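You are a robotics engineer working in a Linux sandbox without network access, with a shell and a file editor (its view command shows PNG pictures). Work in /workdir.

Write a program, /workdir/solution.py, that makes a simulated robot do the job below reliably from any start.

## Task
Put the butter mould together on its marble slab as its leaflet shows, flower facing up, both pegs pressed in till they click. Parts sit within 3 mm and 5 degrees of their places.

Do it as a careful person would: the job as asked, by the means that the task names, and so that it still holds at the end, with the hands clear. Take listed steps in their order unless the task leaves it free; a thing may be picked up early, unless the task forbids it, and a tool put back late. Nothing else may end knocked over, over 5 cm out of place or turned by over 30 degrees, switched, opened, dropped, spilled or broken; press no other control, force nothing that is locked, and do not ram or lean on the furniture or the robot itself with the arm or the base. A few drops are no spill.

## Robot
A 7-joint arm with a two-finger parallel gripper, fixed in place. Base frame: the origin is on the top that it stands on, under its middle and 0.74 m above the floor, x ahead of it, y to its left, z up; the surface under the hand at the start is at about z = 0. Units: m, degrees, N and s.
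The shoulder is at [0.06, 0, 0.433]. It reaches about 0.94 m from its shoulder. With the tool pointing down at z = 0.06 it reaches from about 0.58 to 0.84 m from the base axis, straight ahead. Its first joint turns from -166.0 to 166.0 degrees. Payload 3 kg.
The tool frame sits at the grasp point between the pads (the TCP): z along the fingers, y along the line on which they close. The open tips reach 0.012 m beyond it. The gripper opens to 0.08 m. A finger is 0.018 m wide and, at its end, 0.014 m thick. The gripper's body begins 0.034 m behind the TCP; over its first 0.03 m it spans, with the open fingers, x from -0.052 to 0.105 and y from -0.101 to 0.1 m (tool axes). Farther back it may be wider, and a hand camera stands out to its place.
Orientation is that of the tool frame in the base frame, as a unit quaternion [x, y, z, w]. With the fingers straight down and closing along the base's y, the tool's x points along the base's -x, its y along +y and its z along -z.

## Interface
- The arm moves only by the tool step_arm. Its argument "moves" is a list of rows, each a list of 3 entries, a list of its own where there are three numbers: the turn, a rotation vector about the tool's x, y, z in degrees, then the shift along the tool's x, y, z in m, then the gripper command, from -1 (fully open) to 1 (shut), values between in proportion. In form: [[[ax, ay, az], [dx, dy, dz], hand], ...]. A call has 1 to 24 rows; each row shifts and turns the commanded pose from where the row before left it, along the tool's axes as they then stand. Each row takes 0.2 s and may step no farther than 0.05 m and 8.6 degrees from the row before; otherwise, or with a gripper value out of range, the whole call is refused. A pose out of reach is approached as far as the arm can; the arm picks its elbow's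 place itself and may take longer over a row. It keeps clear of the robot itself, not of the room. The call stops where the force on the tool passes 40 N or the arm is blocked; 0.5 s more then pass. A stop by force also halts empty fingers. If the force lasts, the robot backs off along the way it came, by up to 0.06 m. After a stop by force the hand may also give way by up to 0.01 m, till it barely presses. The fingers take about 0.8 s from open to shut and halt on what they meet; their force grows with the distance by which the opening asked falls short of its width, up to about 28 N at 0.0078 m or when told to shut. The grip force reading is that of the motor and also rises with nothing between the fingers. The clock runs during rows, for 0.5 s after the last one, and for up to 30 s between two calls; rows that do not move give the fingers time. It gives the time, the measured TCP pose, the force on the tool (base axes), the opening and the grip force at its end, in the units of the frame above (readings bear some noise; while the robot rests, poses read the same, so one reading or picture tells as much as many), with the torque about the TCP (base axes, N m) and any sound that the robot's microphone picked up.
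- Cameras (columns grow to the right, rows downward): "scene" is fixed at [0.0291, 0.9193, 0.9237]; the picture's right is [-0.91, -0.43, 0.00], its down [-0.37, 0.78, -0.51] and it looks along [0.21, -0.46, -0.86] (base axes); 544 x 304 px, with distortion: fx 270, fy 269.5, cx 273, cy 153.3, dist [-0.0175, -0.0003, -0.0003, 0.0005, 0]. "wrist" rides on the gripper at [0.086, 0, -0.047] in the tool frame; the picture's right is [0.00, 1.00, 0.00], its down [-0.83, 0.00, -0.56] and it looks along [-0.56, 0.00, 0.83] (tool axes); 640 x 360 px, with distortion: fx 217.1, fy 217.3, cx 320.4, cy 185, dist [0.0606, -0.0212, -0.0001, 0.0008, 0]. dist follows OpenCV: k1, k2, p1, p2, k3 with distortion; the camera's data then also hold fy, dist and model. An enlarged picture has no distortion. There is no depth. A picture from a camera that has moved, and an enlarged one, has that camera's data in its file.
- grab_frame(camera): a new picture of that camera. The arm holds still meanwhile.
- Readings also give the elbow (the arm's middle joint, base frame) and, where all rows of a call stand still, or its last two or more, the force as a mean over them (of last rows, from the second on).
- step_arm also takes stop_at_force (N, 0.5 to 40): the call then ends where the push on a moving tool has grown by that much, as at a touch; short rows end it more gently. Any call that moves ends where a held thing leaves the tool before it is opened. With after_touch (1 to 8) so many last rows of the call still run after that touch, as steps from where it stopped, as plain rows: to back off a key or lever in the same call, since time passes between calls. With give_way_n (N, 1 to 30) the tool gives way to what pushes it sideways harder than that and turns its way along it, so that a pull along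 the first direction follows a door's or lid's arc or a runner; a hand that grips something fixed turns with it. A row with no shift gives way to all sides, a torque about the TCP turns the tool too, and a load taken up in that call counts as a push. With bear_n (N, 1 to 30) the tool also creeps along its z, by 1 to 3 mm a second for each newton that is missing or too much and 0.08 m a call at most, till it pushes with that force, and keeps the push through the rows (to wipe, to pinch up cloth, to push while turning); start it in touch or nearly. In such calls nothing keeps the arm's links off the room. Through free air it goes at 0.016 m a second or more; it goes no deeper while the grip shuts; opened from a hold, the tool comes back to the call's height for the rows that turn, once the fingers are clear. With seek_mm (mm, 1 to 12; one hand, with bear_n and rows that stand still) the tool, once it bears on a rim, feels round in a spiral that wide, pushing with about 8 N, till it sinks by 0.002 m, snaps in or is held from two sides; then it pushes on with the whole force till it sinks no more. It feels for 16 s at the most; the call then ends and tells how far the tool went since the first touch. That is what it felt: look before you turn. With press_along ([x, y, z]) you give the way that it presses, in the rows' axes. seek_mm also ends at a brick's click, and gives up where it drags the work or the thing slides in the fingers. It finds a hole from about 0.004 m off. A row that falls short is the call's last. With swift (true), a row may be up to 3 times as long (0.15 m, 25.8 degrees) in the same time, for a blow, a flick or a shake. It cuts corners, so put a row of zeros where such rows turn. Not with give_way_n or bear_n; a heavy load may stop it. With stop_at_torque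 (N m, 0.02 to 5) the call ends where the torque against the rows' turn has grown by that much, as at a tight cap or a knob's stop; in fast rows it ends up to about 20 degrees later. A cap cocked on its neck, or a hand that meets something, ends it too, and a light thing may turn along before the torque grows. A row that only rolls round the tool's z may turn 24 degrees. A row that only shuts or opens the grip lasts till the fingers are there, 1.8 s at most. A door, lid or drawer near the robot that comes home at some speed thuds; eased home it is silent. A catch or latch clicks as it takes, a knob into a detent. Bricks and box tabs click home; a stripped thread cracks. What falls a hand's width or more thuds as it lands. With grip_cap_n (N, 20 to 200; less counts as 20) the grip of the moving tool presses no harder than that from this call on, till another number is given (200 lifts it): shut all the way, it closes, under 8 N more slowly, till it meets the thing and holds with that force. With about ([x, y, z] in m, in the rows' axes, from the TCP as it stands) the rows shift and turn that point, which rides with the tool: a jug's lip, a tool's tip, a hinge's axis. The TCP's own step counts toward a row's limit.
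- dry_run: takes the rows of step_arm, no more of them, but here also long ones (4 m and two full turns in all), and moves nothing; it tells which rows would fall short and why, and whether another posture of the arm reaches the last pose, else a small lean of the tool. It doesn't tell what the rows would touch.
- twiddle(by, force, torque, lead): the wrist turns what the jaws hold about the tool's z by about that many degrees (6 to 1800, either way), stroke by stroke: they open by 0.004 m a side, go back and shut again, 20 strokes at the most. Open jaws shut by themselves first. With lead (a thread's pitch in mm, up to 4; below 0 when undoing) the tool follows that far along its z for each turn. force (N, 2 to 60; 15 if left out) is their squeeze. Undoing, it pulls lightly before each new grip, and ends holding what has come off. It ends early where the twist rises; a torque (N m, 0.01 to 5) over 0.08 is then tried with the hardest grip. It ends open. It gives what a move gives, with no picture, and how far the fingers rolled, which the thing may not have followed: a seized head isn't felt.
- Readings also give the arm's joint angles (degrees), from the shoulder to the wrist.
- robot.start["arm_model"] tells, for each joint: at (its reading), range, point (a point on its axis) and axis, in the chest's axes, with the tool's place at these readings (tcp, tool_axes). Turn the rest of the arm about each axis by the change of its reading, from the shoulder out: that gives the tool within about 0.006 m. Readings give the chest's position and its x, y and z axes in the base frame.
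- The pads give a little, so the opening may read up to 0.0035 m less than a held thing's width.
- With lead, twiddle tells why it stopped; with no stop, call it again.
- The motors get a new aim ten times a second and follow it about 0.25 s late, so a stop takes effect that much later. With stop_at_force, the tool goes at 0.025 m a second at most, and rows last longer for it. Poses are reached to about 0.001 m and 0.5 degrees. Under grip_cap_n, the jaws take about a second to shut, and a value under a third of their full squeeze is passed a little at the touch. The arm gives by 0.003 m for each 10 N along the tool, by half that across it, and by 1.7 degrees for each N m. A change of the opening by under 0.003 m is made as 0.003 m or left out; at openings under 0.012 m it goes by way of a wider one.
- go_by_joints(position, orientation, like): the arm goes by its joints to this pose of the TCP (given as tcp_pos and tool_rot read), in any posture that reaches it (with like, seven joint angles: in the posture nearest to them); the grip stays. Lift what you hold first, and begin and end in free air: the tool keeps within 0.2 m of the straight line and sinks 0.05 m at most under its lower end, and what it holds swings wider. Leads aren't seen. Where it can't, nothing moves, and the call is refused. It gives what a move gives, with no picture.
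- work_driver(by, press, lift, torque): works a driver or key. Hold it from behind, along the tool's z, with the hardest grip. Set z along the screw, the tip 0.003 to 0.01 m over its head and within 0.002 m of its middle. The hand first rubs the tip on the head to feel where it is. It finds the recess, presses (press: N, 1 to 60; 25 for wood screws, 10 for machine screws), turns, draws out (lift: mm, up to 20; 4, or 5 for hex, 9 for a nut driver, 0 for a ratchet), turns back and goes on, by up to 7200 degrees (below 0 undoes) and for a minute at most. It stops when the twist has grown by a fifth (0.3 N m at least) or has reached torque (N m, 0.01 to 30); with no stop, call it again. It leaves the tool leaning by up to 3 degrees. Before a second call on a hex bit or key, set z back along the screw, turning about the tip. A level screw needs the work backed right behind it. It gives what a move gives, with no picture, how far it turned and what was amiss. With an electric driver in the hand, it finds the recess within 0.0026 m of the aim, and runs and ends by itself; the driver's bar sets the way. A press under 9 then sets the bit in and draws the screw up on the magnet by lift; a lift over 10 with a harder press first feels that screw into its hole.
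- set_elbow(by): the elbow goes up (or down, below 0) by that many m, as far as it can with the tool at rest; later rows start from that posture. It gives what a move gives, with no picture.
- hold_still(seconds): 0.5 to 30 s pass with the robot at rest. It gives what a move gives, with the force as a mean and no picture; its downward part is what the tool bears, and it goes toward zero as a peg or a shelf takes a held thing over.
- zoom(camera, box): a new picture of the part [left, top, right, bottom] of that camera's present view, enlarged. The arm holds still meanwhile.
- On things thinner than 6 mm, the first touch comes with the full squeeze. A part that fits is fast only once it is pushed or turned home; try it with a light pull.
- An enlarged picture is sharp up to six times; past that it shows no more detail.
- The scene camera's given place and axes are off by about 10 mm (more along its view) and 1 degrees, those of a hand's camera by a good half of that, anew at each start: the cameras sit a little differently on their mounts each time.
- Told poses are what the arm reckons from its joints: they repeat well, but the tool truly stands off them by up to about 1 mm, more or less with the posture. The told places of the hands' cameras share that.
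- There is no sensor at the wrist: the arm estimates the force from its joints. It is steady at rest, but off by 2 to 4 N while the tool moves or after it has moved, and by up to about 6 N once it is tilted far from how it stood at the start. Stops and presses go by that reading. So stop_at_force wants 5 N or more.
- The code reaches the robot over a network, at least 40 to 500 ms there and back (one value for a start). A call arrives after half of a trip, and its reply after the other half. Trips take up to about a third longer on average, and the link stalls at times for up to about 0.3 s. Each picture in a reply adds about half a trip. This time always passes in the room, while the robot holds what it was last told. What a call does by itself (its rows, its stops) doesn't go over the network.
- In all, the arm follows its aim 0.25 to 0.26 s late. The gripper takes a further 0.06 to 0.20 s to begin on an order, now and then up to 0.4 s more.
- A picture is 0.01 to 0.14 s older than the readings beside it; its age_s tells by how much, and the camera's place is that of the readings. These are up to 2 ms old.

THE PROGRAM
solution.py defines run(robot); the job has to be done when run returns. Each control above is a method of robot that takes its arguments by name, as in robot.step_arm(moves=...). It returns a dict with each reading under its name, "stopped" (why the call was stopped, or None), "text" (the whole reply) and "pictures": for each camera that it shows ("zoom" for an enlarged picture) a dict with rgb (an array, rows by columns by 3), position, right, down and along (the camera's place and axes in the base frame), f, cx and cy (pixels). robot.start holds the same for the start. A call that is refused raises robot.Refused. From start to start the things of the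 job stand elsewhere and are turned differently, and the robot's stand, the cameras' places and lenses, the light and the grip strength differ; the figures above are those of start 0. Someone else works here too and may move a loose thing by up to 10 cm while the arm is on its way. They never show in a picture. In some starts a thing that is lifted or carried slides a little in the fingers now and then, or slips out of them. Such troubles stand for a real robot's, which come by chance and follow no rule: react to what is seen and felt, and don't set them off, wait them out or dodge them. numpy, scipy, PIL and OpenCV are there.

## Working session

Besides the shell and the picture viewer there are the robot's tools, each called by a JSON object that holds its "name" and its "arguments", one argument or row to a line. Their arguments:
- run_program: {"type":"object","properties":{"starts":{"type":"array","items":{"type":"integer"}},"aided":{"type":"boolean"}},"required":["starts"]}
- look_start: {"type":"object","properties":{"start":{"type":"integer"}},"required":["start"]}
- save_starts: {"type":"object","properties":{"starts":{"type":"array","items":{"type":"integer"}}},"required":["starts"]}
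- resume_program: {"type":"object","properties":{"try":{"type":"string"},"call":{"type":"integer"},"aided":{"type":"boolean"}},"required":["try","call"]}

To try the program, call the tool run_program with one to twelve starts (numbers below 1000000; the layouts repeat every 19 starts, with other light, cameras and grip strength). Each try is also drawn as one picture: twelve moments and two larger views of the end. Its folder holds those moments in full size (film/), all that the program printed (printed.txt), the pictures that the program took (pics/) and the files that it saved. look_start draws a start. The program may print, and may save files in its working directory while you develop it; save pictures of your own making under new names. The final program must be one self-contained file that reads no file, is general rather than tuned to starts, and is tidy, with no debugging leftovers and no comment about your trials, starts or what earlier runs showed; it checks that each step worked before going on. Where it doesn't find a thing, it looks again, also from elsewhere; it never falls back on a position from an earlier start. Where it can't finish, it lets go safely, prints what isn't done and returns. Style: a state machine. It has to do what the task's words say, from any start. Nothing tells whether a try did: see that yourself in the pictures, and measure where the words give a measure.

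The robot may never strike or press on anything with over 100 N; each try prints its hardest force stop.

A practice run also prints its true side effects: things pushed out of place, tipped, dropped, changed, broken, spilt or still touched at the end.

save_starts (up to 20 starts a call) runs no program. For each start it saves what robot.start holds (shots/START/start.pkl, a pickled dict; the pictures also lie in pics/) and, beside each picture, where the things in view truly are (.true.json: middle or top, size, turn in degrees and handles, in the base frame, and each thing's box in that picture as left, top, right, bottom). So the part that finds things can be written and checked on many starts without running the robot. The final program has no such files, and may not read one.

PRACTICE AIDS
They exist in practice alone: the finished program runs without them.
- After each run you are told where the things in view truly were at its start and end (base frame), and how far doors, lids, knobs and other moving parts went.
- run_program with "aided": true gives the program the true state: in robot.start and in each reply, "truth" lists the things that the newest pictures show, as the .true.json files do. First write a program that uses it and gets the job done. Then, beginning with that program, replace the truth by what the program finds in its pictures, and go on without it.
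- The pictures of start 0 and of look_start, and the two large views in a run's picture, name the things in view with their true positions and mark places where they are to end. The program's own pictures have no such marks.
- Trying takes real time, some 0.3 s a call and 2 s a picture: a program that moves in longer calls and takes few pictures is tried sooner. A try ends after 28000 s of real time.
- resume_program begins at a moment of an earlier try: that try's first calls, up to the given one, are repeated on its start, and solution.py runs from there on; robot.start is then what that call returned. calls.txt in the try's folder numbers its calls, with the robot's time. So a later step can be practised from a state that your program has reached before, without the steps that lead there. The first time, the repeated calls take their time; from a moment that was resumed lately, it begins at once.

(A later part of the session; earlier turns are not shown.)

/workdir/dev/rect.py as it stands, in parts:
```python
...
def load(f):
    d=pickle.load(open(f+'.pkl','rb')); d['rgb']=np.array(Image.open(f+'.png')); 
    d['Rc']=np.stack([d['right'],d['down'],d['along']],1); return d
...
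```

```bash
cd /workdir; cat src/d_vision_find.py src/e_route.py src/f_scene.py src/g_plan.py
```

```text
# ---------------------------------------------------------------------------- finding of things

class Hull:
    """A grid of the cells of space that have a given colour in all pictures that show them."""

    def __init__(self, views, colour, low, high, cell):
        self.low, self.cell = np.array(low, float), cell
        self.points = np.stack(np.meshgrid(*(np.arange(a, b, cell) for a, b in zip(low, high)), indexing='ij'), -1)
        agreeing, self.seeing = np.zeros((2,) + self.points.shape[:3], np.float32)
        for view in views:
            pixels = view.project(self.points)
            fits, trust = view.colour(colour)
            weight = sampled(trust, pixels) * view.shows(pixels, 0)
            agreeing += weight * sampled(cv2.dilate(fits, np.ones((3, 3))), pixels)
            self.seeing += weight
        self.share = agreeing / (self.seeing + 1e-3)
        self.filled = ramp(self.share, .55, .95) * ramp(self.seeing, .5, 1.5)

    def holds(self, thing):
        """The share of a thing that lies in filled cells."""
        cells = np.round((carry(thing.pose, thing.shape.core) - self.low) / self.cell).astype(int)
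        return self.filled[tuple(np.clip(cells, 0, np.array(self.filled.shape) - 1).T)].mean()

    def remove(self, thing, margin=3.):
        near = np.linalg.norm(self.points - thing.centre, axis=-1) < np.linalg.norm(thing.shape.size) + margin
        near &= self.filled > 0
        self.filled[near] *= thing.shape.depth(carry(inverse(thing.pose), self.points[near])) > margin

    def guesses(self, shape, rests, count):
        """The likeliest poses of a shape that rests in one of the given ways."""
        margin = int(np.linalg.norm(shape.size) * .8 / self.cell) + 5
        filled = np.pad(self.filled, margin)
        strides = np.array(filled.strides) // filled.itemsize
        scores, poses = [], []
        for rest in rests:
            level = int(np.clip((carry(rest, shape.centre)[2] - self.low[2]) / self.cell, 0, self.filled.shape[2] - 1))
            cells = np.argwhere(cv2.dilate(self.filled[..., level], np.ones((3, 3))) > .5)
            index = (np.column_stack([cells, np.zeros(len(cells), int)]) + margin) @ strides
            upright = abs(rest[2, 2]) > .99
            heights = carry(rest, shape.rind)[:, 2]
            rind = shape.rind[(heights > 0) & (heights < self.points[..., 2].max() + self.cell)][:140]
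            for yaw in range(0, 1 if upright and shape.round else 180 if upright else 360, 6):
                pose = spin(yaw * Z) @ rest
                inside, outside = (
                    filled.ravel()[index[:, None] + np.round((carry(pose, points) - self.low * Z) / self.cell).astype(int) @ strides].mean(1)
                    for points in (shape.core, rind))
                score = inside ** 2 - .7 * outside
                for i in np.argsort(-score)[:60]:
                    scores.append(score[i])
                    poses.append(shift(*self.low[:2] + self.cell * cells[i]) @ pose)
        scores, poses, chosen = np.array(scores), np.array(poses), []
        while len(chosen) < count and scores.max(initial=0) > .1:
            chosen.append(poses[scores.argmax()])
            distance, angle = misfit(shape, poses, chosen[-1])
            scores[(distance < 2 * rough_doubt(shape)[0]) & (angle < 13)] = 0
        return chosen


def rough_doubt(shape):
    """The doubt about the pose of a thing that has only been guessed."""
    return np.array([*[5 + shape.size.max() / 25] * 2, *((3, 2.5, 2.5) if shape.pinches else (1, .2, .2)), 5])


def misfit(shape, poses, other):
    """How far poses of a shape are from another, as a distance and an angle, allowing for its symmetry."""
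    steps = inverse(other) @ poses
    distance = np.linalg.norm(steps[..., :3, :3] @ shape.centre + steps[..., :3, 3] - shape.centre, axis=-1)
    cosine = (np.einsum('...ij,kji->...k', steps[..., :3, :3], shape.symmetries[:, :3, :3]).max(-1) - 1) / 2
    return distance, np.degrees(np.arccos(np.clip(steps[..., 2, 2] if shape.round else cosine, -1, 1)))


def showing(views, thing, count=4):
    """The pictures that show a part best; for a big thing, all of them."""
    if not thing.shape.pinches:
        return views
    points = carry(thing.pose, thing.shape.core)
    worth = np.array([view.shows(view.project(points)).mean() ** 2 * view.sharpness(thing.centre) for view in views])
    return [views[i] for i in np.argsort(-worth)[:count] if worth[i] >= .25 * worth.max()]


def examine(thing, views, others, doubt, fitter=locate):
    """A thing at the pose that fits the pictures best, and that fit."""
    fit = fitter([thing], showing(views, thing), others, shift(*thing.centre), doubt)
    return Thing(thing.shape, fit.motion @ thing.pose), fit


def settled(thing, views, others):
    """The best fit among the ways in which a thing may fill the same box, as it was found or level."""
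    shape, middle = thing.shape, shift(z=thing.shape.size[2] / 2)
    halves = [middle @ spin(180 * axis) @ inverse(middle) for axis in (X, Y, Z)]
    poses = [thing.pose] + [thing.pose @ half for half in halves if misfit(shape, half, np.eye(4))[1] > 90]
    for pose in list(poses):
        lean = spin(swing(pose[:3, 2], Z))
        if 1 < slant(pose[:3, 2]) < 10:
            poses.append(shift(*thing.centre) @ lean @ shift(*-thing.centre) @ pose)
    fits = [examine(Thing(shape, pose), views, others, rough_doubt(shape), refine) for pose in poses]
    return max(fits, key=lambda found: found[1].evidence + 6 * found[0].pose[2, 2])[0]


def recognise(wanted, hull, views, known, rests):
    """Things of the wanted shapes that a hull suggests and that the edges in the pictures bear out."""
    wanted, found = list(wanted), []
    while wanted:
        missing = len(wanted)
        fits = [examine(Thing(shape, pose), views, known + found, rough_doubt(shape))
                for shape in dict.fromkeys(wanted) for pose in hull.guesses(shape, rests(shape), 5 + 3 * wanted.count(shape))]
        for thing, fit in sorted(fits, key=lambda pair: -pair[1].evidence):
            if DEBUG: print('      ', thing.shape.name, DEBUG(thing.pose), '%.2f %.0f hold %.2f' % (fit.support, fit.evidence, hull.holds(thing)))
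            if thing.shape in wanted and fit.support > .52 and hull.holds(thing) > (.6 if thing.shape.pinches else .3):
                wanted.remove(thing.shape)
                found.append(thing)
                hull.remove(thing)
        if len(wanted) == missing:
            break
    return found
DEBUG = None


# --------------------------------------------------------------------------------------- routes

MARGIN = 22.


def arm_clearance(joints, hand, obstacles):
    forearm, wrist, tool = link_frames(joints)
    return np.min([FOREARM_BOXES.clearance(forearm, obstacles), WRIST_BOXES.clearance(wrist, obstacles),
                   hand.clearance(tool, obstacles)], 0)


def lifted(pose, joints, hand, obstacles):
    """The lowest pose straight above this one at which the hand is well clear, with its posture."""
    poses = np.array([shift(z=rise) @ pose for rise in range(0, 170, 10)])
    room = hand.clearance(poses, obstacles, MARGIN + 2)
    best = pose, joints, room[0]
    for higher, gap in zip(poses[1:], room[1:]):
        joints, _ = posture(higher, joints)
        if joints is None or best[2] > MARGIN:
            break
        if gap > best[2] + 1:
            best = higher, joints, gap
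    return best[:2]


def raised(pose, joints, height):
    """An easy posture above a pose, with the TCP at least so high."""
    outward = towards(azimuth(pose[:3, 3]))
    choices = []
    for away in (0, 40, -40, 80, -80, 120, -120, 170):
        found, cost = posture(shift(*away * outward + max(0, height - pose[2, 3]) * Z) @ pose, joints)
        choices.append((cost + abs(away) / 80, found))
    cost, found = min(choices, key=lambda choice: choice[0])
    return joints if found is None else found


def route(start, joints, goal, hand, obstacles, pace):
    """The poses of a low, clear way from one pose of the tool to another."""
    first, last = posture(start, joints)[0], posture(goal)[0]
    if last is None:
        raise NoWay('a pose is out of reach')
    leave, first = lifted(start, joints if first is None else first, hand, obstacles)
    arrive, last = lifted(goal, last, hand, obstacles)
    for height in (0, 150, 190, 230, 280, 340, 420):
        up, down = raised(leave, first, height), raised(arrive, last, height)
        middle = (up + down) / 2
        halfway = link_frames(middle[None])[2][0]
        drawn_in = placed(halfway, SHOULDER * (1, 1, 0) + 330 * towards(azimuth(halfway[:3, 3])) + height * Z)
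        for vias in ([], [up, down], [up, raised(drawn_in, middle, height), down])[bool(height):1 + 2 * bool(height)]:
            legs = list(itertools.pairwise([first, *vias, last]))
            dense = np.concatenate([np.linspace(a, b, 2 + int(np.abs(b - a).max() / 2)) for a, b in legs])
            room = arm_clearance(dense, hand, obstacles)
            gone = np.cumsum(np.linalg.norm(np.diff(link_frames(dense)[2][:, :3, 3], axis=0, prepend=[leave[:3, 3]]), axis=1))
            needed = np.minimum(room[0] + .2 * gone, room[-1] + .2 * (gone[-1] - gone))
            if (room >= np.minimum(MARGIN, needed - 2)).all():
                return [leave, *(pose for a, b in legs for pose in leg_poses(a, b, pace)), goal]
    raise NoWay('there is no clear way for the arm')


def leg_poses(start, end, pace):
    """The poses of the tool, a row apart, while the joints turn evenly from one posture to another."""
    poses = link_frames(np.linspace(start, end, 9))[2]
    effort = 8 * max(max(far / pace, angle / 8.4) for far, angle in map(apart, poses, poses[1:]))
    return link_frames(np.linspace(start, end, 1 + math.ceil(effort * 1.05 - .2)))[2][1:]


def viewpoints(target, distances, hand, obstacles):
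    """Poses from which the hand's camera sees a place from different sides, one for each distance."""
    chosen, sights = [], []
    for distance in distances:
        poses = []
        for yaw, pitch in itertools.product(range(0, 360, 30), (0, 15, 30)):
            camera = hand_pose((0, 0, 0), yaw, pitch) @ CAMERA_IN_TOOL
            poses.append(hand_pose(target - distance * camera[:3, 2] - camera[:3, 3], yaw, pitch))
        choices = []
        for pose, room in zip(poses, hand.clearance(np.array(poses), obstacles, 40)):
            joints, cost = posture(pose)
            if room >= 40 and cost < 2.5 and arm_clearance(joints[None], hand, obstacles)[0] > MARGIN:
                sight = np.append((pose @ CAMERA_IN_TOOL)[:3, 2], .35 * pose[:3, 1])
                novelty = min((np.linalg.norm(sight - other) for other in sights), default=0)
                choices.append((novelty - .15 * cost, joints[6], pose, sight))
        if choices:
            _, roll, pose, sight = max(choices, key=lambda choice: choice[0])
            chosen.append((roll, pose))
            sights.append(sight)
    return [pose for _, pose in sorted(chosen, key=lambda choice: choice[0])]


# ---------------------------------------------------------------------------------------- scene

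def overview(views, colour, cell, height):
    """The hull of a colour over all that the arm can reach."""
    return Hull(views, colour, (-300, -950, 4), (1000, 950, height), cell)


def upright(shape):
    return [shift(z=6 * bool(shape.pinches)) @ shape.stances[0]]


def lying(shape):
    return [shift(z=height) @ stance for stance in shape.stances for height in (3, 22, 96)]


def leaning(shape):
    poses = [spin(angle * towards(side)) @ stance for stance in shape.stances for side in range(0, 360, 90) for angle in (15, 35)]
    return [shift(z=6 - carry(pose, shape.corners)[:, 2].min()) @ pose for pose in poses]


class Scene:
    """What is known about the table and the things on it. The places of the mould are in the slab's frame."""

    def __init__(self):
        self.places = [Thing(shape, seat) for shape, seats in STEPS for seat in seats]
        self.slab, self.filled, self.loose, self.fixtures = None, [], [], []
        self.unknown = Boxes.around([block(1200, 1200, (0, 280))])
        self.ground = self.table = self.bare = None

    @property
    def empty(self):
        return [place for place in self.places if place not in self.filled]

    @property
    def missing(self):
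        """The shapes of the parts that have not been found."""
        shapes = [place.shape for place in self.empty]
        for part in self.loose:
            with suppress(ValueError):
                shapes.remove(part.shape)
        return shapes

    def in_place(self, place):
        return Thing(place.shape, self.slab.pose @ place.pose)

    def mould(self, without=None):
        return [self.slab, *(self.in_place(place) for place in self.filled if place is not without)] if self.slab else []

    def around(self, without=None):
        """The things that are not part of the mould."""
        return [thing for thing in self.fixtures + self.loose if thing is not without]

    def things(self, without=None):
        return self.mould() + self.around(without)

    def obstacles(self, without=None):
        return sum((thing.boxes for thing in self.things(without)), FIXED + self.unknown)

    def count(self, shape):
        return sum(thing.shape is shape for thing in self.fixtures)

    def find_fixtures(self, views):
        for shape, number, cell, height in ((LEAFLET, 1, 16, 320), (TRAY, 2, 6, 9)):
            if self.count(shape) < number:
                hull = overview(views, shape.colour, cell, height)
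                for thing in self.fixtures:
                    hull.remove(thing)
                self.fixtures += recognise([shape] * (number - self.count(shape)), hull, views, self.things(), upright)

    def map_table(self, views):
        """Finds the table's top, the bare part of it, and what stands on it besides the known things."""
        green, blue = (overview(views, colour, 10, 5) for colour in ('green', 'blue'))
        self.ground, self.bare = green.points[:, :, 0], green.filled[..., 0] > .7
        top = np.zeros(self.bare.shape, np.uint8)
        patches = cv2.findContours(cv2.morphologyEx(self.bare.astype(np.uint8), cv2.MORPH_OPEN, np.ones((5, 5))),
                                   cv2.RETR_EXTERNAL, cv2.CHAIN_APPROX_SIMPLE)[0]
        if not patches:
            raise Trouble('the table was not made out')
        largest = max(map(cv2.contourArea, patches))
        cv2.fillConvexPoly(top, cv2.convexHull(np.concatenate([p for p in patches if cv2.contourArea(p) > largest / 10])), 1)
        self.table = top > 0
        odd = self.table & ((green.share + blue.share < .3) & (green.seeing > 1))[..., 0]
        odd = cv2.morphologyEx(odd.astype(np.uint8), cv2.MORPH_OPEN, np.ones((5, 5)))[::3, ::3] > 0
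        cell = Boxes.around([block(20, 20, (0, 120 if self.count(LEAFLET) else 280))])
        cells = np.array([shift(*point[:2]) for point in self.ground[::3, ::3][odd]]).reshape(-1, 4, 4)
        known = sum((thing.boxes for thing in self.things()), Boxes(FIXED.poses[1:], FIXED.halves[1:]))
        cells = cells[cell.clearance(cells, known, 25) >= 25]
        self.unknown = Boxes(cells @ cell.poses[0], np.tile(cell.halves, (len(cells), 1)))

    def on_table(self, points):
        cells = np.round((points[..., :2] - self.ground[0, 0, :2]) / 10).astype(int)
        return self.table[tuple(np.moveaxis(np.clip(cells, 0, np.array(self.table.shape) - 1), -1, 0))]

    def stray_wood(self, hull, margin):
        """Leaves in a hull only what is over the table and is none of the known things."""
        hull.filled *= self.on_table(hull.points)
        for thing in self.things():
            if thing.shape.colour != 'blue':
                hull.remove(thing, margin if thing.shape is not LEAFLET else 15)
        return hull

    def wood_spots(self, views):
        """The places where the pictures show wood that is not accounted for, those near the slab first."""
        hull = self.stray_wood(overview(views, 'wood', 10, 35), 12)
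        amount = cv2.GaussianBlur(hull.filled.max(2), (0, 0), 6)
        spots = hull.points[:, :, -1][(amount == cv2.dilate(amount, np.ones((21, 21)))) & (amount > .006)]
        return sorted(spots, key=lambda spot: np.linalg.norm(spot - self.slab.centre))

    def find_parts(self, views, spot):
        """Finds anew the parts round a spot."""
        self.loose = [part for part in self.loose if np.linalg.norm((part.centre - spot)[:2]) > 170]
        hull = self.stray_wood(Hull(views, 'wood', (*spot[:2] - 240, 2), (*spot[:2] + 240, 150), 4), 3)
        found = []
        for rests in (upright, lying, leaning):
            if rests is upright or not found:
                found += recognise(self.missing, hull, views, self.things(), rests)
        for part in found:
            part.pose = settled(part, views, self.things() + [other for other in found if other is not part]).pose
            stand = {PEG: HOLDER, LONG_BOARD: RAILS, SHORT_BOARD: RAILS}.get(part.shape)
            if stand and slant(part.pose[:3, 2]) < 5 and abs(part.pose[2, 3] - 8) < 3 and not self.filled:
                self.fixtures.append(Thing(stand, part.pose.copy()))
        self.loose += found

    def free_spots(self, part):
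        """A few bare places, well within reach, where a part may be put down."""
        points = self.ground[::2, ::2][self.bare[::2, ::2]] * (1, 1, 0)
        room = cv2.distanceTransform(self.bare.astype(np.uint8), cv2.DIST_L2, 5)[::2, ::2][self.bare[::2, ::2]] * 10
        probe = Boxes.around([block(1, 1, (1, 120))])
        known = sum((thing.boxes for thing in self.things(part)), Boxes(FIXED.poses[1:], FIXED.halves[1:]))
        room = np.minimum(room + 20, probe.clearance(np.array([shift(*point) for point in points]), known, 160))
        merit = (np.minimum(room, 160) - .5 * np.abs(np.linalg.norm((points - SHOULDER)[:, :2], axis=1) - 480)
                 - .1 * np.linalg.norm(points - part.centre, axis=1))
        merit[room < 45 + part.shape.size.max() / 4] = -np.inf
        spots = []
        while len(spots) < 3 and merit.max(initial=-np.inf) > -np.inf:
            spots.append(points[merit.argmax()])
            merit[np.linalg.norm(points - spots[-1], axis=1) < 130] = -np.inf
        return spots


# --------------------------------------------------------------------------------------- grasps

STAND_OFF = 65.
TAKING_SPARE, LEAVING_SPARE = 22., 9.


def hand_boxes(opening):
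    return PALM + fingers(min(opening, FULL_OPENING))


@dataclass
class Holds:
    """Ways of holding a part: the tool's poses in the part's frame, the widths there and how insecure each is."""
    poses: np.ndarray
    widths: np.ndarray
    costs: np.ndarray

    def with_another(self, pose, width):
        return Holds(np.append(self.poses, [pose], 0), np.append(self.widths, width), np.append(self.costs, 0))


@cache
def holds_of(shape):
    def depths(poses, points):
        return shape.depth(points @ poses[:, :3, :3].transpose(0, 2, 1) + poses[:, None, :3, 3])

    kept = []
    for pinch in shape.pinches:
        along = X if abs(pinch.axis[2]) > .5 else Z
        frame = np.eye(4)
        frame[:3, :3] = np.column_stack([np.cross(pinch.axis, along), pinch.axis, along])
        poses = np.array([shift(*place) @ frame @ spin(angle * Y) @ spin(roll * Z)
                          for place in pinch.places for angle in range(0, 360, 10) for roll in (0, 180)])
        poses = poses[PALM.clearance(poses, shape.boxes) > 4]
        inner = min(pinch.width + LEAVING_SPARE, FULL_OPENING) / 2
        poses = poses[depths(poses, grid((-9, 0, 9), both_ways(inner), range(12, -60, -8))).min(1) > .5]
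        pads = [grid(np.linspace(-8, 8, 7), [side], np.linspace(-7, 11, 10)) for side in both_ways(pinch.width / 2 - 1.5)]
        contact = np.min([ramp(depths(poses, pad), 1, -1).mean(1) for pad in pads], 0)
        contact /= contact.max()
        kept += [(pose, pinch.width, 2.5 * (1 - share) ** 2) for pose, share in zip(poses, contact) if share > .17]
    return Holds(*map(np.array, zip(*kept)))


def hand_costs(part, holds, obstacles, spare):
    """How awkward each way of holding a part is where it stands; infinite where the hand has no room."""
    tools = part.pose @ holds.poses
    tilt, slope = np.degrees(np.arccos(np.clip(-tools[:, 2, 2], -1, 1))), np.degrees(np.arcsin(np.clip(tools[:, 2, 1], -1, 1)))
    lever = np.linalg.norm((tools[:, :3, 3] - part.centre)[:, :2], axis=1)
    costs = holds.costs / 2 + (tilt / 45) ** 2 + (slope / 20) ** 2 + (lever / 60) ** 2 * (.2 + part.shape.volume / 1e5)
    costs[(tilt > 92) | (np.abs(slope) > 50)] = np.inf
    for width in np.unique(holds.widths):
        for boxes, least, ample in ((fingers(min(width + spare, FULL_OPENING)), .9, 3), (PALM, 2.5, 14)):
            for back in (0, STAND_OFF / 2):
                index = np.flatnonzero((holds.widths == width) & np.isfinite(costs))
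                gap = boxes.clearance(tools[index] @ shift(z=-back), obstacles, ample)
                costs[index] += np.where(gap < least, np.inf, .4 * ramp(gap, ample, least))
    return costs


def arm_cost(tool, rise, obstacles):
    """How awkward it is for the arm to come to a pose of the tool along the fingers and from above."""
    joints, cost = posture(tool)
    if joints is None:
        return np.inf
    near = [posture(pose, joints) for pose in (tool @ shift(z=-STAND_OFF), shift(z=rise) @ tool)]
    if any(other is None for other, _ in near):
        return np.inf
    forearm, wrist, _ = link_frames(np.array([joints] + [other for other, _ in near]))
    gap = min(FOREARM_BOXES.clearance(forearm, obstacles).min(), WRIST_BOXES.clearance(wrist, obstacles).min())
    return np.inf if gap < 5 else max(cost, *(other for _, other in near)) + ramp(gap, 25, 5)


@dataclass
class Goal:
    """Where a part is let go: its pose, and the place in the mould that it then drops into, by so much."""
    pose: np.ndarray
    place: Thing = None
    drop: float = 0.


@dataclass
class Transfer:
    part: Thing
    hold: np.ndarray
    width: float
    goal: Goal
    cost: float


def plan_transfer(part, goals, rests, obstacles, shunned, held=None):
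    """The first leg of the easiest way to bring a part to a goal, if need be by way of rests on the table.

    The cost of the arm's posture is taken as middling until a promising way needs it. None if there is no way.
    """
    shape, middling, regrip = part.shape, .7, 3.
    holds = holds_of(shape).with_another(held.hold, held.width) if held else holds_of(shape)
    stops = [Goal(part.pose), *goals, *rests]
    costs = np.array([hand_costs(Thing(shape, stop.pose), holds, obstacles, LEAVING_SPARE if stop.place else TAKING_SPARE)
                      for stop in stops]) + middling
    checked = np.zeros(costs.shape, bool)
    for stop, row in zip(stops, costs):
        if stop.place:
            lenses = (shift(z=shape.hover - stop.drop) @ stop.pose @ holds.poses @ CAMERA_IN_TOOL)[:, :3, 3]
            foot = placed(stop.pose, stop.pose[:3, 3] + (10 - stop.drop) * Z)[:3, 3]
            row[np.isfinite(row)] += stop.drop / 6 + hidden(lenses[np.isfinite(row)], foot, [obstacles.planes()])
    if held:
        costs[0, :-1], costs[0, -1], checked[0, -1] = np.inf, 0, True
    ends, possible = np.arange(1, 1 + len(goals)), np.isfinite(costs)
    tools = np.concatenate([stop.pose @ holds.poses[row] for stop, row in zip(stops, possible)])
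    for _ in range(1500):
        values = np.full(len(stops), np.inf)
        values[ends] = 0
        for _ in range(4 if rests else 1):
            onward = (costs + values[:, None]).min(0)
            values[1 + len(goals):] = regrip + (costs[1 + len(goals):] + onward).min(1)
        if not np.isfinite((costs[0] + onward).min()):
            break
        steps, here = [], 0
        while here not in ends:
            hold = (costs[here] + onward).argmin()
            steps += [(here, hold), (here := (costs[:, hold] + values).argmin(), hold)]
        unchecked = [step for step in steps if not checked[step]]
        if not unchecked:
            there, hold = steps[1]
            return Transfer(part, holds.poses[hold], holds.widths[hold], stops[there], sum(costs[step] for step in steps))
        for stop, hold in unchecked:
            tool = stops[stop].pose @ holds.poses[hold]
            failures = sum(max(apart(tool, other)) < 17 for other in shunned)
            rise = shape.hover + 15 if stops[stop].place else 50
            alike = np.isfinite(costs) & ~checked
            alike[alike] = np.abs(tools[alike[possible]] - tool).max((1, 2)) < .01
            costs[alike] += arm_cost(tool, rise, obstacles) - middling + 2.5 * failures
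            checked |= alike
    return None


def seat_goals(scene, places):
    return [Goal(shift(z=drop) @ scene.slab.pose @ place.pose @ symmetry, place, drop)
            for place in places for symmetry in place.shape.symmetries for drop in place.shape.drops]


def rest_goals(scene, part, stances):
    return [Goal(shift(*spot) @ spin((azimuth(spot) + yaw) * Z) @ stance)
            for spot in scene.free_spots(part) for stance in stances for yaw in range(0, 360, 45)]
```

```bash
cd /workdir; ls dev runs; cat dev/off.py; cat dev/t10.py; cat dev/collect.py; cat dev/t11.py
```

```text
dev:
bp.py
collect.py
e1.py
e10.py
e11.py
e12.py
e2.py
e3.py
e4.py
e5.py
e6.py
e7.py
e8.py
e9.py
grid.py
kin0.py
lib0.py
lib1.py
m_rack.py
m_slab.py
meas.py
off.py
probe_hand.py
rect.py
t1.py
t10.py
t11.py
t12.py
t13.py
t14.py
t15.py
t2.py
t3.py
t4.py
t5.py
t6.py
t7.py
t8.py
t9.py
th_slab.pkl

runs:
002_start4
003_start7
004_start6
005_start1
006_start6
007_start6
008_start6
009_start6
010_start6
011_start6
012_start6
013_start6
014_start6
015_start6
016_start6
017_start6
018_start0
018_start1
018_start3
018_start4
019_start0
019_start1
019_start13
019_start14
019_start18
019_start4
019_start7
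019_start9
020_start1
import sys,pickle,glob,json,time,os
src=''.join(open(f).read() for f in sorted(glob.glob('/workdir/src/*.py')))
open('/tmp/full.py','w').write(src); sys.path.insert(0,'/tmp')
from full import *
from PIL import Image,ImageDraw
np.set_printoptions(precision=2,suppress=True,linewidth=200)
NAMES={'grooved marble slab':SLAB,'long mould board':LONG_BOARD,'short mould board':SHORT_BOARD,'walnut yoke':YOKE,'carved flower print':PRINT,'butter plunger':PLUNGER,'boxwood peg':PEG,'butter mould leaflet':LEAFLET,'mould parts board':TRAY,'mould board rack':TRAY}
def truth_things(L):
    out=[]
    for t in L:
        if t['name'] in NAMES:
            s=NAMES[t['name']]; yaw=t.get('yaw',0)+(90 if s is YOKE else 180 if s is LONG_BOARD else 0)
            out.append(Thing(s,shift(t['centre'][0]*1e3,t['centre'][1]*1e3,t['foot_top_z'][0]*1e3)@spin(yaw*Z)))
    return out
def truth(n): return truth_things(json.load(open(f'/workdir/shots/{n%19}/pics/000_scene.true.json'))['things'])
def survey(d):
    log,T=pickle.load(open(d+'/survey.pkl','rb'))
    e=Eye()
    return [(tag,View(p,w,e)) for tag,p,w,q in log]
def draw(v,things,others=(),s=1,col='red'):
    im=Image.fromarray((255*(v.image/255.)**.7).astype('u1'));im=im.resize((im.size[0]*s,im.size[1]*s),Image.BICUBIC);D=ImageDraw.Draw(im)
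    if things:
        P,n=v.outline(things,others,3)
        for x,y in (v.project(P)+.5)*s-.5: D.point((round(x),round(y)),fill=col)
    return im
def sheet(ims,out,cols=3,scale=1):
    w=max(i.size[0] for i in ims);h=max(i.size[1] for i in ims);M=Image.new('RGB',(w*cols,h*((len(ims)+cols-1)//cols)))
    for i,im in enumerate(ims): M.paste(im,((i%cols)*w,(i//cols)*h))
    if scale!=1: M=M.resize((int(M.size[0]*scale),int(M.size[1]*scale)),Image.LANCZOS)
    M.save(out)
def classes(v):
    c={k:v.colour(k)[0] for k in ('wood','white','green','blue')}; a=np.stack([np.maximum(c['wood'],c['white']),np.maximum(c['green']*.6,c['white']),np.maximum(c['blue'],c['white'])],2)*(.4+.6*v.unblocked[...,None])
    return Image.fromarray((255*a).astype('u1'))
def desc(p): return '%.1f %.1f %.1f yaw %.1f tilt %.1f'%(*p[:3,3],heading(p[:3,0]),slant(p[:3,2]))

E6=Eye();E6.mount=twisted(np.array([3.5,0,11.5,-.06,.5,.08]))
def old(name,e=E6):
    p=pickle.load(open('/workdir/runs/'+name+'.pkl','rb'));p['rgb']=np.array(Image.open('/workdir/runs/'+name+'.png').convert('RGB'))
    return View(p,p.get('w',80),e)
def crop(v,things,others,P,s,size=(440,440)):
    u=v.project(np.array(P,float));x0,y0=int(u[0]-size[0]/s/2),int(u[1]-size[1]/s/2)
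    return draw(v,things,others,s).crop((x0*s,y0*s,x0*s+size[0],y0*s+size[1]))
def wire(im,v,boxes,s=1,col='yellow'):
    D=ImageDraw.Draw(im);C=grid((-1,1),(-1,1),(-1,1))
    for p,h in zip(boxes.poses,boxes.halves):
        for a,b in itertools.combinations(C,2):
            if (a!=b).sum()==1:
                u=v.project(carry(p,np.linspace(a*h,b*h,30)))
                for c,d in zip(u,u[1:]):
                    if min(*c,*d)>-3000: D.line([*((c+.5)*s),*((d+.5)*s)],fill=col)
    return im
from off import *
import full
M=pickle.load(open('/tmp/mounts.pkl','rb'))
def cast(slab,views):
    px=[]
    for v in views:
        u=v.project(carry(slab.pose,grid(np.linspace(-100,100,30),(-58,-50,50,58),[24])));c=sampled(v.image,u[v.shows(u)]);px.append(c[c.max(1)<240])
    l=np.log(np.concatenate(px)+6);return np.median(l-l[:,1:2],0).astype(np.float32)
def err(t,T):
    c=[misfit(t.shape,t.pose,u.pose) for u in T if u.shape is t.shape]
    return '%.1f/%.1f'%min(c) if c else '?'
for d,n in (('019_start0',0),('018_start3',3),('019_start4',4),('019_start7',7),('019_start14',14)):
    if len(sys.argv)>1:
        if int(sys.argv[1])!=n: continue
        full.DEBUG=desc
    S=survey('../runs/'+d);T=truth(n);V=[v for tag,v in S if tag=='sweep']; V[0].eye.mount=M[d]
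    A=[v for _,v in S];known=[t for t in T if t.shape is SLAB]
    V[0].eye.cast=cast(known[0],A[6:10])
    up=lambda s:s.stances[:1]
    for shapes,cell,top in (([LEAFLET],16,320),([TRAY]*2,6,9)):
        t0=time.time()
        H=Hull(A,shapes[0].colour,(-200,-700,4),(900,1000,top),cell)
        F=recognise(shapes,H,A,known,up);known+=F
        print(n,round(time.time()-t0,1),[(t.shape.name,err(t,T)) for t in F])
    wanted=[s for s,seats in STEPS for _ in seats]
    for tray in [t for t in known if t.shape is TRAY]:
        t0=time.time()
        vs=showing(A,tray,5)
        H=Hull(vs,'wood',tray.centre*(1,1,0)+(-230,-230,2),tray.centre*(1,1,0)+(230,230,135),4)
        for k in known:
            if k.shape is not TRAY: H.remove(k,12)
        F=recognise(wanted,H,A,known,lambda s:[shift(z=6)@s.stances[0]])
        known+=F
        for t in F: wanted.remove(t.shape)
        F=[right_way_round(t,A,[k for k in known if k is not t]) for t in F]
        print(n,round(time.time()-t0,1),[(t.shape.name,err(t,T)) for t in F])
import pickle
np.set_printoptions(precision=1,suppress=True,linewidth=200)
def run(robot):
    arm=Arm(robot); log=[]
    T={}
    for t in robot.start['truth'] if isinstance(robot.start['truth'],list) else robot.start['truth']['things']: T.setdefault(t['name'],[]).append(t)
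    def shot(tag,box=None):
        arm.rest()
        r=robot.grab_frame(camera='wrist') if box is None else robot.zoom(camera='wrist',box=box)
        p=r['pictures']['wrist' if box is None else 'zoom']
        arm.tie(camera_pose(p)@inverse(CAMERA_IN_TOOL))
        log.append((tag,p,arm.opening,arm.joints))
        tr=r.get('truth') or []
        for t in tr if isinstance(tr,list) else tr['things']: T.setdefault(t['name'],[t])
    hand=PALM+fingers(80)
    obstacles=FIXED+Boxes.around([block((150,1200),1200,(0,265))])
    def go(goal):
        poses,q=route(arm.aim,arm.joints,goal,hand,obstacles,45)
        if not arm.reaches(poses): print('not reach',goal[:3,3]); return False
        ok=arm.follow(poses)
        dq=np.abs(arm.joints-posture(goal)[0]).max()
        if not ok: print('go',ok,arm.stopped,goal[:3,3],arm.joints,q)
        return ok
    arm.follow([placed(arm.aim,[*arm.aim[:2,3],380])])
    az=[-85,-55,-25,5,35,65]
    if azimuth(arm.aim[:3,3])>-10: az=az[::-1]
    for a in az:
        if go(hand_pose(SHOULDER*(1,1,0)+500*towards(a)+400*Z,a,25)): shot('sweep')
    def pose(t): return shift(t['centre'][0]*1e3,t['centre'][1]*1e3,0)@spin(t.get('yaw',0)*Z)
    obstacles=FIXED+LEAFLET.boxes.moved(pose(T.get('butter mould leaflet',[dict(centre=[.535,.38],yaw=-90)])[0]))
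    tg=[('slab',pose(T['grooved marble slab'][0])[:3,3]+20*Z,(380,380,280,280)),('rack',pose(T['long mould board'][0])[:3,3]+45*Z,(360,)*3),('tray',np.mean([pose(t)[:3,3] for n in ('walnut yoke','carved flower print','butter plunger') for t in T[n][:1]],0)+45*Z,(360,)*3)]
    for n,p,d in tg[1:]: obstacles=obstacles+Boxes.around([block(150,150,(0,115))]).moved(shift(p[0],p[1],0))
    for n,p,d in tg:
        for v in viewpoints(p,d,hand,obstacles):
            if go(v):
                dist=np.linalg.norm((v@CAMERA_IN_TOOL)[:3,3]-p); h=217*(150 if n=='slab' else 185)/dist
                shot(n,[int(320-h*1.15),int(185-h),int(320+h*1.15),int(185+h)])
    print(len(log),[p['rgb'].shape for _,p,_,_ in log[6:8]],arm.offset)
    pickle.dump((log,T),open('survey.pkl','wb'))
from off import *
for s,_ in STEPS:
    t0=time.time();h=holds_of(s);print(s.name,len(h.poses),len(s.stances),round(time.time()-t0,1),s.volume)
for n in (range(19) if len(sys.argv)<2 else map(int,sys.argv[1:])):
    T=truth(n);sc=Scene();sc.slab=[t for t in T if t.shape is SLAB][0]
    sc.loose=[t for t in T if t.shape.pinches];sc.fixtures=[t for t in T if t.shape in(TRAY,LEAFLET)]
    for t in sc.loose:
        st={PEG:HOLDER,LONG_BOARD:RAILS,SHORT_BOARD:RAILS}.get(t.shape)
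        if st: sc.fixtures.append(Thing(st,t.pose))
    sc.unknown=Boxes(np.zeros((0,4,4)),np.zeros((0,3)))
    out=[];t0=time.time()
    while sc.empty:
        shape=sc.empty[0].shape;places=[p for p in sc.empty if p.shape is shape]
        P=[plan_transfer(t,seat_goals(sc,places),[],sc.obstacles(t),[]) for t in sc.loose if t.shape is shape]
        P=[p for p in P if p]
        if not P:
            out.append(shape.name[:5]+' NONE');sc.loose.remove([t for t in sc.loose if t.shape is shape][0]);sc.filled.append(places[0]);continue
        p=min(P,key=lambda p:p.cost)
        out.append('%s %.1f (%d,%g)t%d%s'%(shape.name[:2],p.cost,p.hold[0,3],p.hold[2,3],round(slant(-p.hold[:3,2])),('d%g'%p.goal.drop if p.goal.drop else '')+''.join(' q%d'%q for q in (posture(p.part.pose@p.hold)[0][4],posture(p.goal.pose@p.hold)[0][4]) if abs(q)>70)))
        sc.loose.remove(p.part);sc.filled.append(p.goal.place)
    print(n,'%.0fs'%(time.time()-t0),' | '.join(out))
```

View /workdir/start0/pics/000_scene.png

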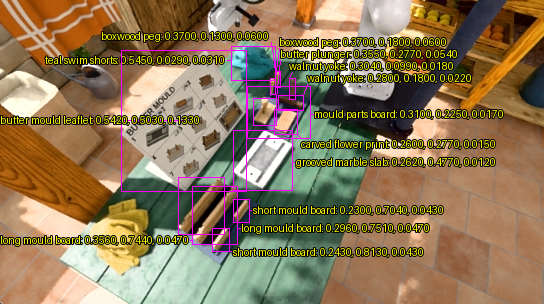

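```bash
cd /workdir; cat dev/t9.py | head -40; python - <<'E'
import pickle,json,glob
import numpy as np
np.set_printoptions(precision=3,suppress=True,linewidth=200)
for n in range(19):
    s=pickle.load(open(f'shots/{n}/start.pkl','rb'))
    T=json.load(open(f'shots/{n}/pics/000_scene.true.json'))['things']
    d={t['name']:t for t in T}
    f=lambda k:('%4d@%4d'%(np.hypot(d[k]['centre'][0]-.06,d[k]['centre'][1])*1e3,np.degrees(np.arctan2(d[k]['centre'][1],d[k]['centre'][0]-.06)))) if k in d else '   none  '
    print(n,np.array(s['chest position']),np.array(s['tcp_pos']),'slab',f('grooved marble slab'),'tray',f('mould parts board'),'long',f('long mould board'),'leaf',f('butter mould leaflet'))
print(T[0],T[3]); print(s.keys())
E
```

```text
from off import *
for d,n in (('019_start0',0),('018_start3',3),('019_start4',4),('019_start7',7),('019_start14',14)):
    S=survey('../runs/'+d);T=truth(n);V=[v for tag,v in S if tag=='sweep']
    t0=time.time()
    H=Hull(V,'white',(-200,-700,4),(900,1000,60),8)
    g=H.guesses(SLAB,SLAB.stances[:1],4)
    print(n,round(time.time()-t0,1),[desc(t.pose) for t in T if t.shape is SLAB])
    for s,p in g:
        th=Thing(SLAB,p)
        vs=[v for v in V if v.shows(v.project(th.centre),30)]
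        fs=[locate([th],[v],[],shift(*th.centre),np.array([12,12,7,.6,.6,5])) for v in vs]
        print('   %.2f'%s,desc(p),[round(f.support,2) for f in fs],round(time.time()-t0,1))
0 [ 0.    -0.     0.433] [0.518 0.213 0.316] slab  518@  67 tray  336@  41 long  800@  68 leaf  696@  46
1 [-0.    -0.     0.433] [0.219 0.348 0.331] slab  234@  34 tray    none   long  463@  58 leaf  442@  15
2 [ 0.    -0.     0.433] [0.508 0.13  0.32 ] slab  541@  62 tray  328@  43 long  804@  68 leaf  671@  44
3 [ 0.    -0.     0.433] [ 0.392 -0.287  0.265] slab  276@ -16 tray  291@ -68 long  526@   6 leaf  507@ -32
4 [0.    0.    0.433] [0.435 0.124 0.288] slab  310@ -10 tray    none   long  511@   5 leaf  531@ -25
5 [0.    0.    0.433] [0.485 0.021 0.271] slab  290@  37 tray  261@ -16 long  533@  56 leaf  510@  18
6 [-0.     0.     0.433] [0.46  0.14  0.308] slab  541@  62 tray  336@  41 long  799@  67 leaf  688@  46
7 [-0.     0.     0.433] [0.486 0.278 0.304] slab  326@  34 tray    none   long  547@  56 leaf  512@  20
8 [-0.    -0.     0.433] [0.111 0.529 0.32 ] slab  446@  59 tray    none   long  706@  66 leaf    none  
9 [-0.     0.     0.433] [0.549 0.111 0.257] slab  272@ -26 tray    none   long  482@   5 leaf  505@ -35
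10 [ 0.    -0.     0.433] [0.47  0.121 0.33 ] slab  309@  -9 tray    none   long  548@  11 leaf  532@ -23
11 [-0.     0.     0.433] [0.373 0.301 0.281] slab  447@  57 tray  279@  26 long  690@  65 leaf  602@  37
12 [-0.    -0.     0.433] [ 0.476 -0.041  0.337] slab  308@  35 tray  261@ -16 long  536@  54 leaf  550@  29
13 [-0.     0.     0.433] [ 0.399 -0.276  0.273] slab  282@ -26 tray  316@ -77 long  474@   1 leaf  495@ -43
14 [0.    0.    0.433] [0.181 0.45  0.272] slab  374@  54 tray    none   long  612@  59 leaf  555@  30
15 [-0.    -0.     0.433] [ 0.244 -0.353  0.289] slab  267@ -29 tray  316@ -77 long  477@   4 leaf  505@ -35
16 [-0.    -0.     0.433] [ 0.171 -0.432  0.255] slab  298@ -16 tray  291@ -68 long  503@   5 leaf  524@ -28
17 [0.    0.    0.433] [0.391 0.3   0.297] slab  541@  62 tray  336@  41 long  785@  67 leaf  685@  45
18 [-0.    -0.     0.433] [ 0.298 -0.385  0.255] slab  224@ -12 tray  264@ -81 long  442@   8 leaf  452@ -37
{'name': 'grooved marble slab', 'centre': [0.279, -0.048, 0.012], 'size': [0.22, 0.13, 0.024], 'yaw': 124.0, 'tilt': 0, 'foot_top_z': [0.0, 0.024], 'box': [214, 160, 308, 223]} {'name': 'walnut yoke', 'centre': [0.045, -0.269, 0.022], 'size': [0.018, 0.108, 0.028], 'yaw': -138.0, 'tilt': 0, 'foot_top_z': [0.008, 0.036], 'box': [281, 117, 313, 130]}
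dict_keys(['stopped', 'text', 't', 'tcp_pos', 'tool_rot', 'force', 'torque', 'gripper_width', 'grip_force', 'joint angles', 'elbow', 'chest position', 'chest axes', 'pictures', 'arm_model'])
```

```bash
cd /workdir; grep -l "white" dev/t*.py; cat dev/t7.py; cat dev/t3.py; cat runs/017_start6/printed.txt | head -60
```

```text
dev/t4.py
dev/t9.py
from off import *
for n in range(19):
    L=json.load(open(f'/workdir/shots/{n}/pics/000_scene.true.json'))['things']
    print(n,' | '.join('%s %d,%d,%d/%d y%d'%(t['name'].split()[-1][:5]+t['name'][0],t['centre'][0]*1e3,t['centre'][1]*1e3,t['foot_top_z'][0]*1e3,t['foot_top_z'][1]*1e3,t.get('yaw',0)) for t in L if 'foot_top_z' in t))
from off import *
import full;full.GAMMA=float(sys.argv[1])
ims=[];out={}
for d,n in (('019_start0',0),('018_start3',3),('019_start4',4),('019_start7',7),('019_start14',14)):
    S=survey('../runs/'+d);T=truth(n);V=[v for _,v in S]
    slab=[t for t in T if t.shape is SLAB][0]; others=[t for t in T if t.shape is not SLAB and t.shape is not TRAY]
    sv=[v for tag,v in S if tag=='slab']
    t0=time.time()
    g=Thing(SLAB,shift(7,-8,0)@slab.pose@spin(4*Z))
    mount,g.pose=first_mount(g,sv,others)
    (n,'first',desc(g.pose),'mount',mount[:3,3],turn_of(mount),round(time.time()-t0,1))
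    V[0].eye.mount=mount
    for it,(vs,re) in enumerate(((sv,(4,2.5)),(V,(3,2,1.5)))):
        f=refine([g],vs,others,shift(*g.centre),np.array([6,6,.4,.05,.05,3]),reaches=re,calibrate=True);g.pose=f.motion@g.pose
        mount=mount@f.mount
        V[0].eye.mount=mount
        if it: print('  ',round(f.support,2),desc(g.pose),'true',desc(slab.pose),'mount',mount[:3,3],turn_of(mount),round(time.time()-t0,1))
    out[d]=mount
    ims+=[draw(sv[1],[g],others,2).crop((200,60,1100,660))]
pickle.dump(out,open('/tmp/mounts.pkl','wb'))
sheet(ims[:4],'/tmp/a.png',2)
jump [  2.3 -26.5 -17.4 152.4  -9.4  53.5  -7.8] like [ -33.7  -20.2    6.   172.3    4.4   27.9 -122. ] got [ -31.8  -20.1    3.5  172.2    3.1   27.9 -121.3] 3.4s [0.4 0.3] None
t: 6.0
tcp_pos: [0.3303, -0.1497, 0.2499]
tool_rot: [0.708, -0.707, -0.001, -0.002]
force: [-0.1, 0.2, -1.2]
torque: [-0.1, 0.12, -0.11]
gripper_width: 0.0799
grip_force: 0.1
joint angles: [-31.8, -20.1, 3.5, 172.2, 3.1, 27.9, -121.3]
elbow: [0.036, 0.0211, 0.7582]
chest position: [-0.0001, 0.0001, 0.4329]
chest axes: [[1.0, 0.0, 0.0], [0.0, 1.0, 0.0], [0.0, 0.0, 1.0]]
jump [ -31.8  -20.1    3.5  172.2    3.1   27.9 -121.3] like [-46.   14.    4.1 165.2 -50.    1.3 -82. ] got [-45.4  13.9   3.7 165.1 -50.5   1.5 -81.4] 2.0s [0.3 0.3] None
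PITCH 0 [ 330.1 -149.7   -5.1] [1.6, 0.9, 0.4] [ -8.8  51.8 -25.1 150.1 -47.  -26.9 -71.3]
     [ 329.9 -150.    -7.7] [2.0, 0.6, 0.1] [-0.07, 0.21, -0.21]
jump [ -70.9    2.    39.3  171.3   -7.2    7.2 -114.5] like [ -46.2   13.9   12.1  158.1   39.2   28.6 -162. ] got [ -45.6   13.8   11.6  158.1   39.3   28.7 -162.1] 1.9s [0.1 0. ] None
PITCH -25 [ 330.1 -148.9   -5.3] [0.5, 0.7, -0.5] [ -51.6   44.5   17.   145.1   46.6   10.6 -174.8]
     [ 330.  -148.8   -8. ] [0.7, 0.5, -0.3] [-0.02, 0.07, 0.15]
jump [ -46.     4.7   11.   160.3   35.6   35.1 -157.7] like [ -45.8   16.8    6.9  153.2   39.6   40.7 -166. ] got [ -45.5   16.8    6.7  153.3   40.    40.5 -166.5] 1.1s [0.6 0.4] None
PITCH -35 [ 330.2 -150.5   -5.8] [1.1, 1.1, -0.5] [ -48.6   44.7   10.2  140.5   46.3   26.6 -177. ]
     [ 330.1 -150.2   -9.1] [1.9, 1.3, -0.6] [-0.12, 0.06, 0.05]
jump [ -47.     8.1    7.3  155.8   36.3   45.9 -161.8] like [ -46.4   23.6    1.5  145.    39.1   58.1 -170. ] got [ -46.5   23.6    1.8  145.    39.1   57.9 -170. ] 1.2s [0.5 0.1] None
PITCH -50 [ 329.9 -149.7   -4.2] [1.0, 1.9, -0.1] [ -48.2   48.4    4.3  132.8   43.2   46.8 -177.9]
     [ 329.9 -149.8   -7.2] [2.0, 1.3, 0.7] [-0.17, 0.13, 0.12]
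jump [ -48.3   16.2    2.7  147.3   36.7   62.1 -166.5] like [ -50.    32.3    0.5  136.2   37.6   73.8 -172. ] got [ -50.8   32.4    1.3  136.1   37.1   73.6 -171.8] 1.3s [0.6 0.2] None
PITCH -65 [ 329.7 -149.9   -4.3] [1.8, 1.3, -1.3] [ -51.7   55.4    2.8  122.9   38.4   64.7 -177. ]
     [ 329.9 -150.    -6.6] [2.5, 1.8, -0.4] [0.04, 0.06, 0.37]
jump [ -51.7   25.5    1.8  138.8   36.2   76.9 -168.9] like [-33.7 -20.2   6.  172.3   4.4  27.9 -32. ] got [-32.7 -20.    4.7 172.2   3.3  27.9 -31.3] 4.0s [0.3 0.1] None
jump [-32.7 -20.    4.7 172.2   3.3  27.9 -31.3] like [-49.2  21.1   5.9 148.   38.1  51.8  12. ] got [-47.6  21.1   4.4 147.8  38.6  52.1  12.1] 1.9s [0.7 0.5] None
PITCH 45 [ 330.2 -150.    -3.6] [1.6, 1.0, -1.0] [-48.2  46.5   6.  135.7  44.2  40.3   2.7]
     [ 330.2 -150.1   -6.3] [0.5, 1.2, -0.9] [-0.14, 0.02, 0.11]
jump [-46.3  13.6   2.4 150.   36.9  57.2  14. ] like [-53.4  29.3   4.9 139.4  36.2  67.4  10. ] got [-51.9  29.3   3.6 139.3  36.7  67.8   9.8] 1.2s [0.5 0.3] None
PITCH 60 [ 330.  -149.7   -4.2] [1.2, 1.1, 0.2] [-51.4  52.9   3.8 126.5  39.1  58.5   3.5]
     [ 330.  -149.9   -7. ] [1.5, 1.9, 0.0] [-0.28, 0.09, 0.21]
jump [-50.8  22.1   2.  142.   36.4  72.   11.6] like [-52.3  35.4   1.6 133.3  36.7  78.4   8. ] got [-51.7  35.5   1.  133.   36.9  78.9   7.7] 1.1s [0.5 0.3] None
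PITCH 70 [ 330.2 -150.5   -4.9] [1.9, 0.7, 0.0] [-51.4  58.5   1.4 118.9  38.3  71.4   2.7]
     [ 330.2 -150.4   -7.7] [2.4, 0.7, -0.5] [-0.11, -0.06, 0.33]
jump [-50.6  28.2  -0.3 136.4  36.9  81.9   9.7] like [-55.8  41.9   3.  127.3  35.4  87.6   8. ] got [-54.6  41.9   2.  127.2  35.7  88.1   7.7] 1.1s [0.4 0.3] None
PITCH 80 [ 330.1 -148.7   -4.5] [2.0, 1.8, 0.0] [-54.   64.3   2.  111.9  36.   81.9   3.9]
     [ 330.3 -149.    -7.4] [1.3, 0.9, 0.6] [-0.09, 0.0, 0.33]
```

```bash
cd /workdir; ls runs/019_start0 runs/019_start0/pics | head -50; cat runs/019_start0/pics/$(ls runs/019_start0/pics | grep zoom | grep json | head -1) | head -c 1200; echo; head -20 runs/019_start0/calls.txt; df -h /workdir | tail -1; cat dev/t4.py | head -30
```

```text
runs/019_start0:
calls.txt
film
film.png
pics
printed.txt
solution.py
survey.pkl

runs/019_start0/pics:
000_scene.json
000_scene.png
000_wrist.json
000_wrist.png
006_wrist.json
006_wrist.png
010_wrist.json
010_wrist.png
015_wrist.json
015_wrist.png
020_wrist.json
020_wrist.png
025_wrist.json
025_wrist.png
029_wrist.json
029_wrist.png
037_zoom.json
037_zoom.png
042_zoom.json
042_zoom.png
047_zoom.json
047_zoom.png
052_zoom.json
052_zoom.png
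059_zoom.json
059_zoom.png
064_zoom.json
064_zoom.png
069_zoom.json
069_zoom.png
075_zoom.json
075_zoom.png
080_zoom.json
080_zoom.png
085_zoom.json
085_zoom.png
{"position": [0.4456, 0.5839, 0.3357], "right": [0.5013, -0.8652, -0.004], "down": [-0.7171, -0.4181, 0.5577], "along": [-0.4842, -0.2768, -0.8301], "f": 459.4, "cx": 322.0, "cy": 180.1, "age_s": 0.11}
1 1.1 s step_arm
2 1.4 s dry_run
3 4.4 s step_arm
4 5.7 s hold_still
5 6.0 s grab_frame
6 6.5 s dry_run
7 8.9 s step_arm
8 10.2 s hold_still
9 10.5 s grab_frame
10 11.0 s dry_run
11 13.5 s step_arm
12 14.8 s hold_still
13 15.1 s grab_frame
14 15.6 s dry_run
15 18.0 s step_arm
16 19.3 s hold_still
17 19.6 s grab_frame
18 20.1 s dry_run
19 22.7 s step_arm
20 24.0 s hold_still
/dev/vda        252G  2.0G   80G   3% /
from off import *
M=pickle.load(open('/tmp/mounts.pkl','rb'))
ims=[]
cols={'slab':'black','long board':'orange','short board':'orange','yoke':'brown','flower print':'red','plunger':'magenta','peg':'gold','tray':'blue','leaflet':'gray'}
for k,(d,n) in enumerate((('019_start0',0),('018_start3',3),('019_start4',4),('019_start7',7),('019_start14',14))):
    S=survey('../runs/'+d);T=truth(n);V=[v for _,v in S]
    for v in V: v.mount=M[d]
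    D={}
    for t in T:
        for v in V:
            P=carry(t.pose,t.shape.core[t.shape.depth(t.shape.core)<-2.5]);px=v.project(P)
            ok=v.shows(px)&~hidden(P,v.camera[:3,3],[sum((o.boxes for o in T if o is not t),v.fingers+FIXED).planes()])
            if ok.any(): D.setdefault(t.shape.name,[]).append(sampled(v.image,px[ok]))
    sl=[t for t in T if t.shape is SLAB][0]
    for v in V:
        P=np.random.uniform(-400,400,(300,3))*(1,1,0)+sl.pose[:3,3];px=v.project(P)
        ok=v.shows(px)&~hidden(P,v.camera[:3,3],[sum((o.boxes for o in T),v.fingers+Boxes(FIXED.poses[1:],FIXED.halves[1:])).planes()])&(np.linalg.norm(P-sl.pose[:3,3],axis=1)<300)
        if ok.any(): D.setdefault('table',[]).append(sampled(v.image,px[ok]))
    L={a:np.log(np.concatenate(b)+6) for a,b in D.items()}
    s=L['slab'];s=s[(s.max(1)<5.45)];w=np.median(s-s[:,1:2],0);t=L['table'];print(n,w,np.median(t-t[:,1:2],0))
    im=Image.new('RGB',(450,480),'white');Dr=ImageDraw.Draw(im);f=lambda x,y:(250+x*250,180-y*250)
    for g in np.arange(-1.2,1,.2): Dr.line([f(g,-2),f(g,2)],fill='#aaa' if abs(g)<.01 else '#eee');Dr.line([f(-2,g),f(2,g)],fill='#aaa' if abs(g)<.01 else '#eee')
    for a,l in L.items():
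        l=l-w
        for x,y in zip(l[:,0]-l[:,1],l[:,2]-l[:,1]): Dr.point(f(x,y),fill=cols.get(a,'green'))
    ims.append(im)
sheet(ims,'/tmp/a.png',3)
```

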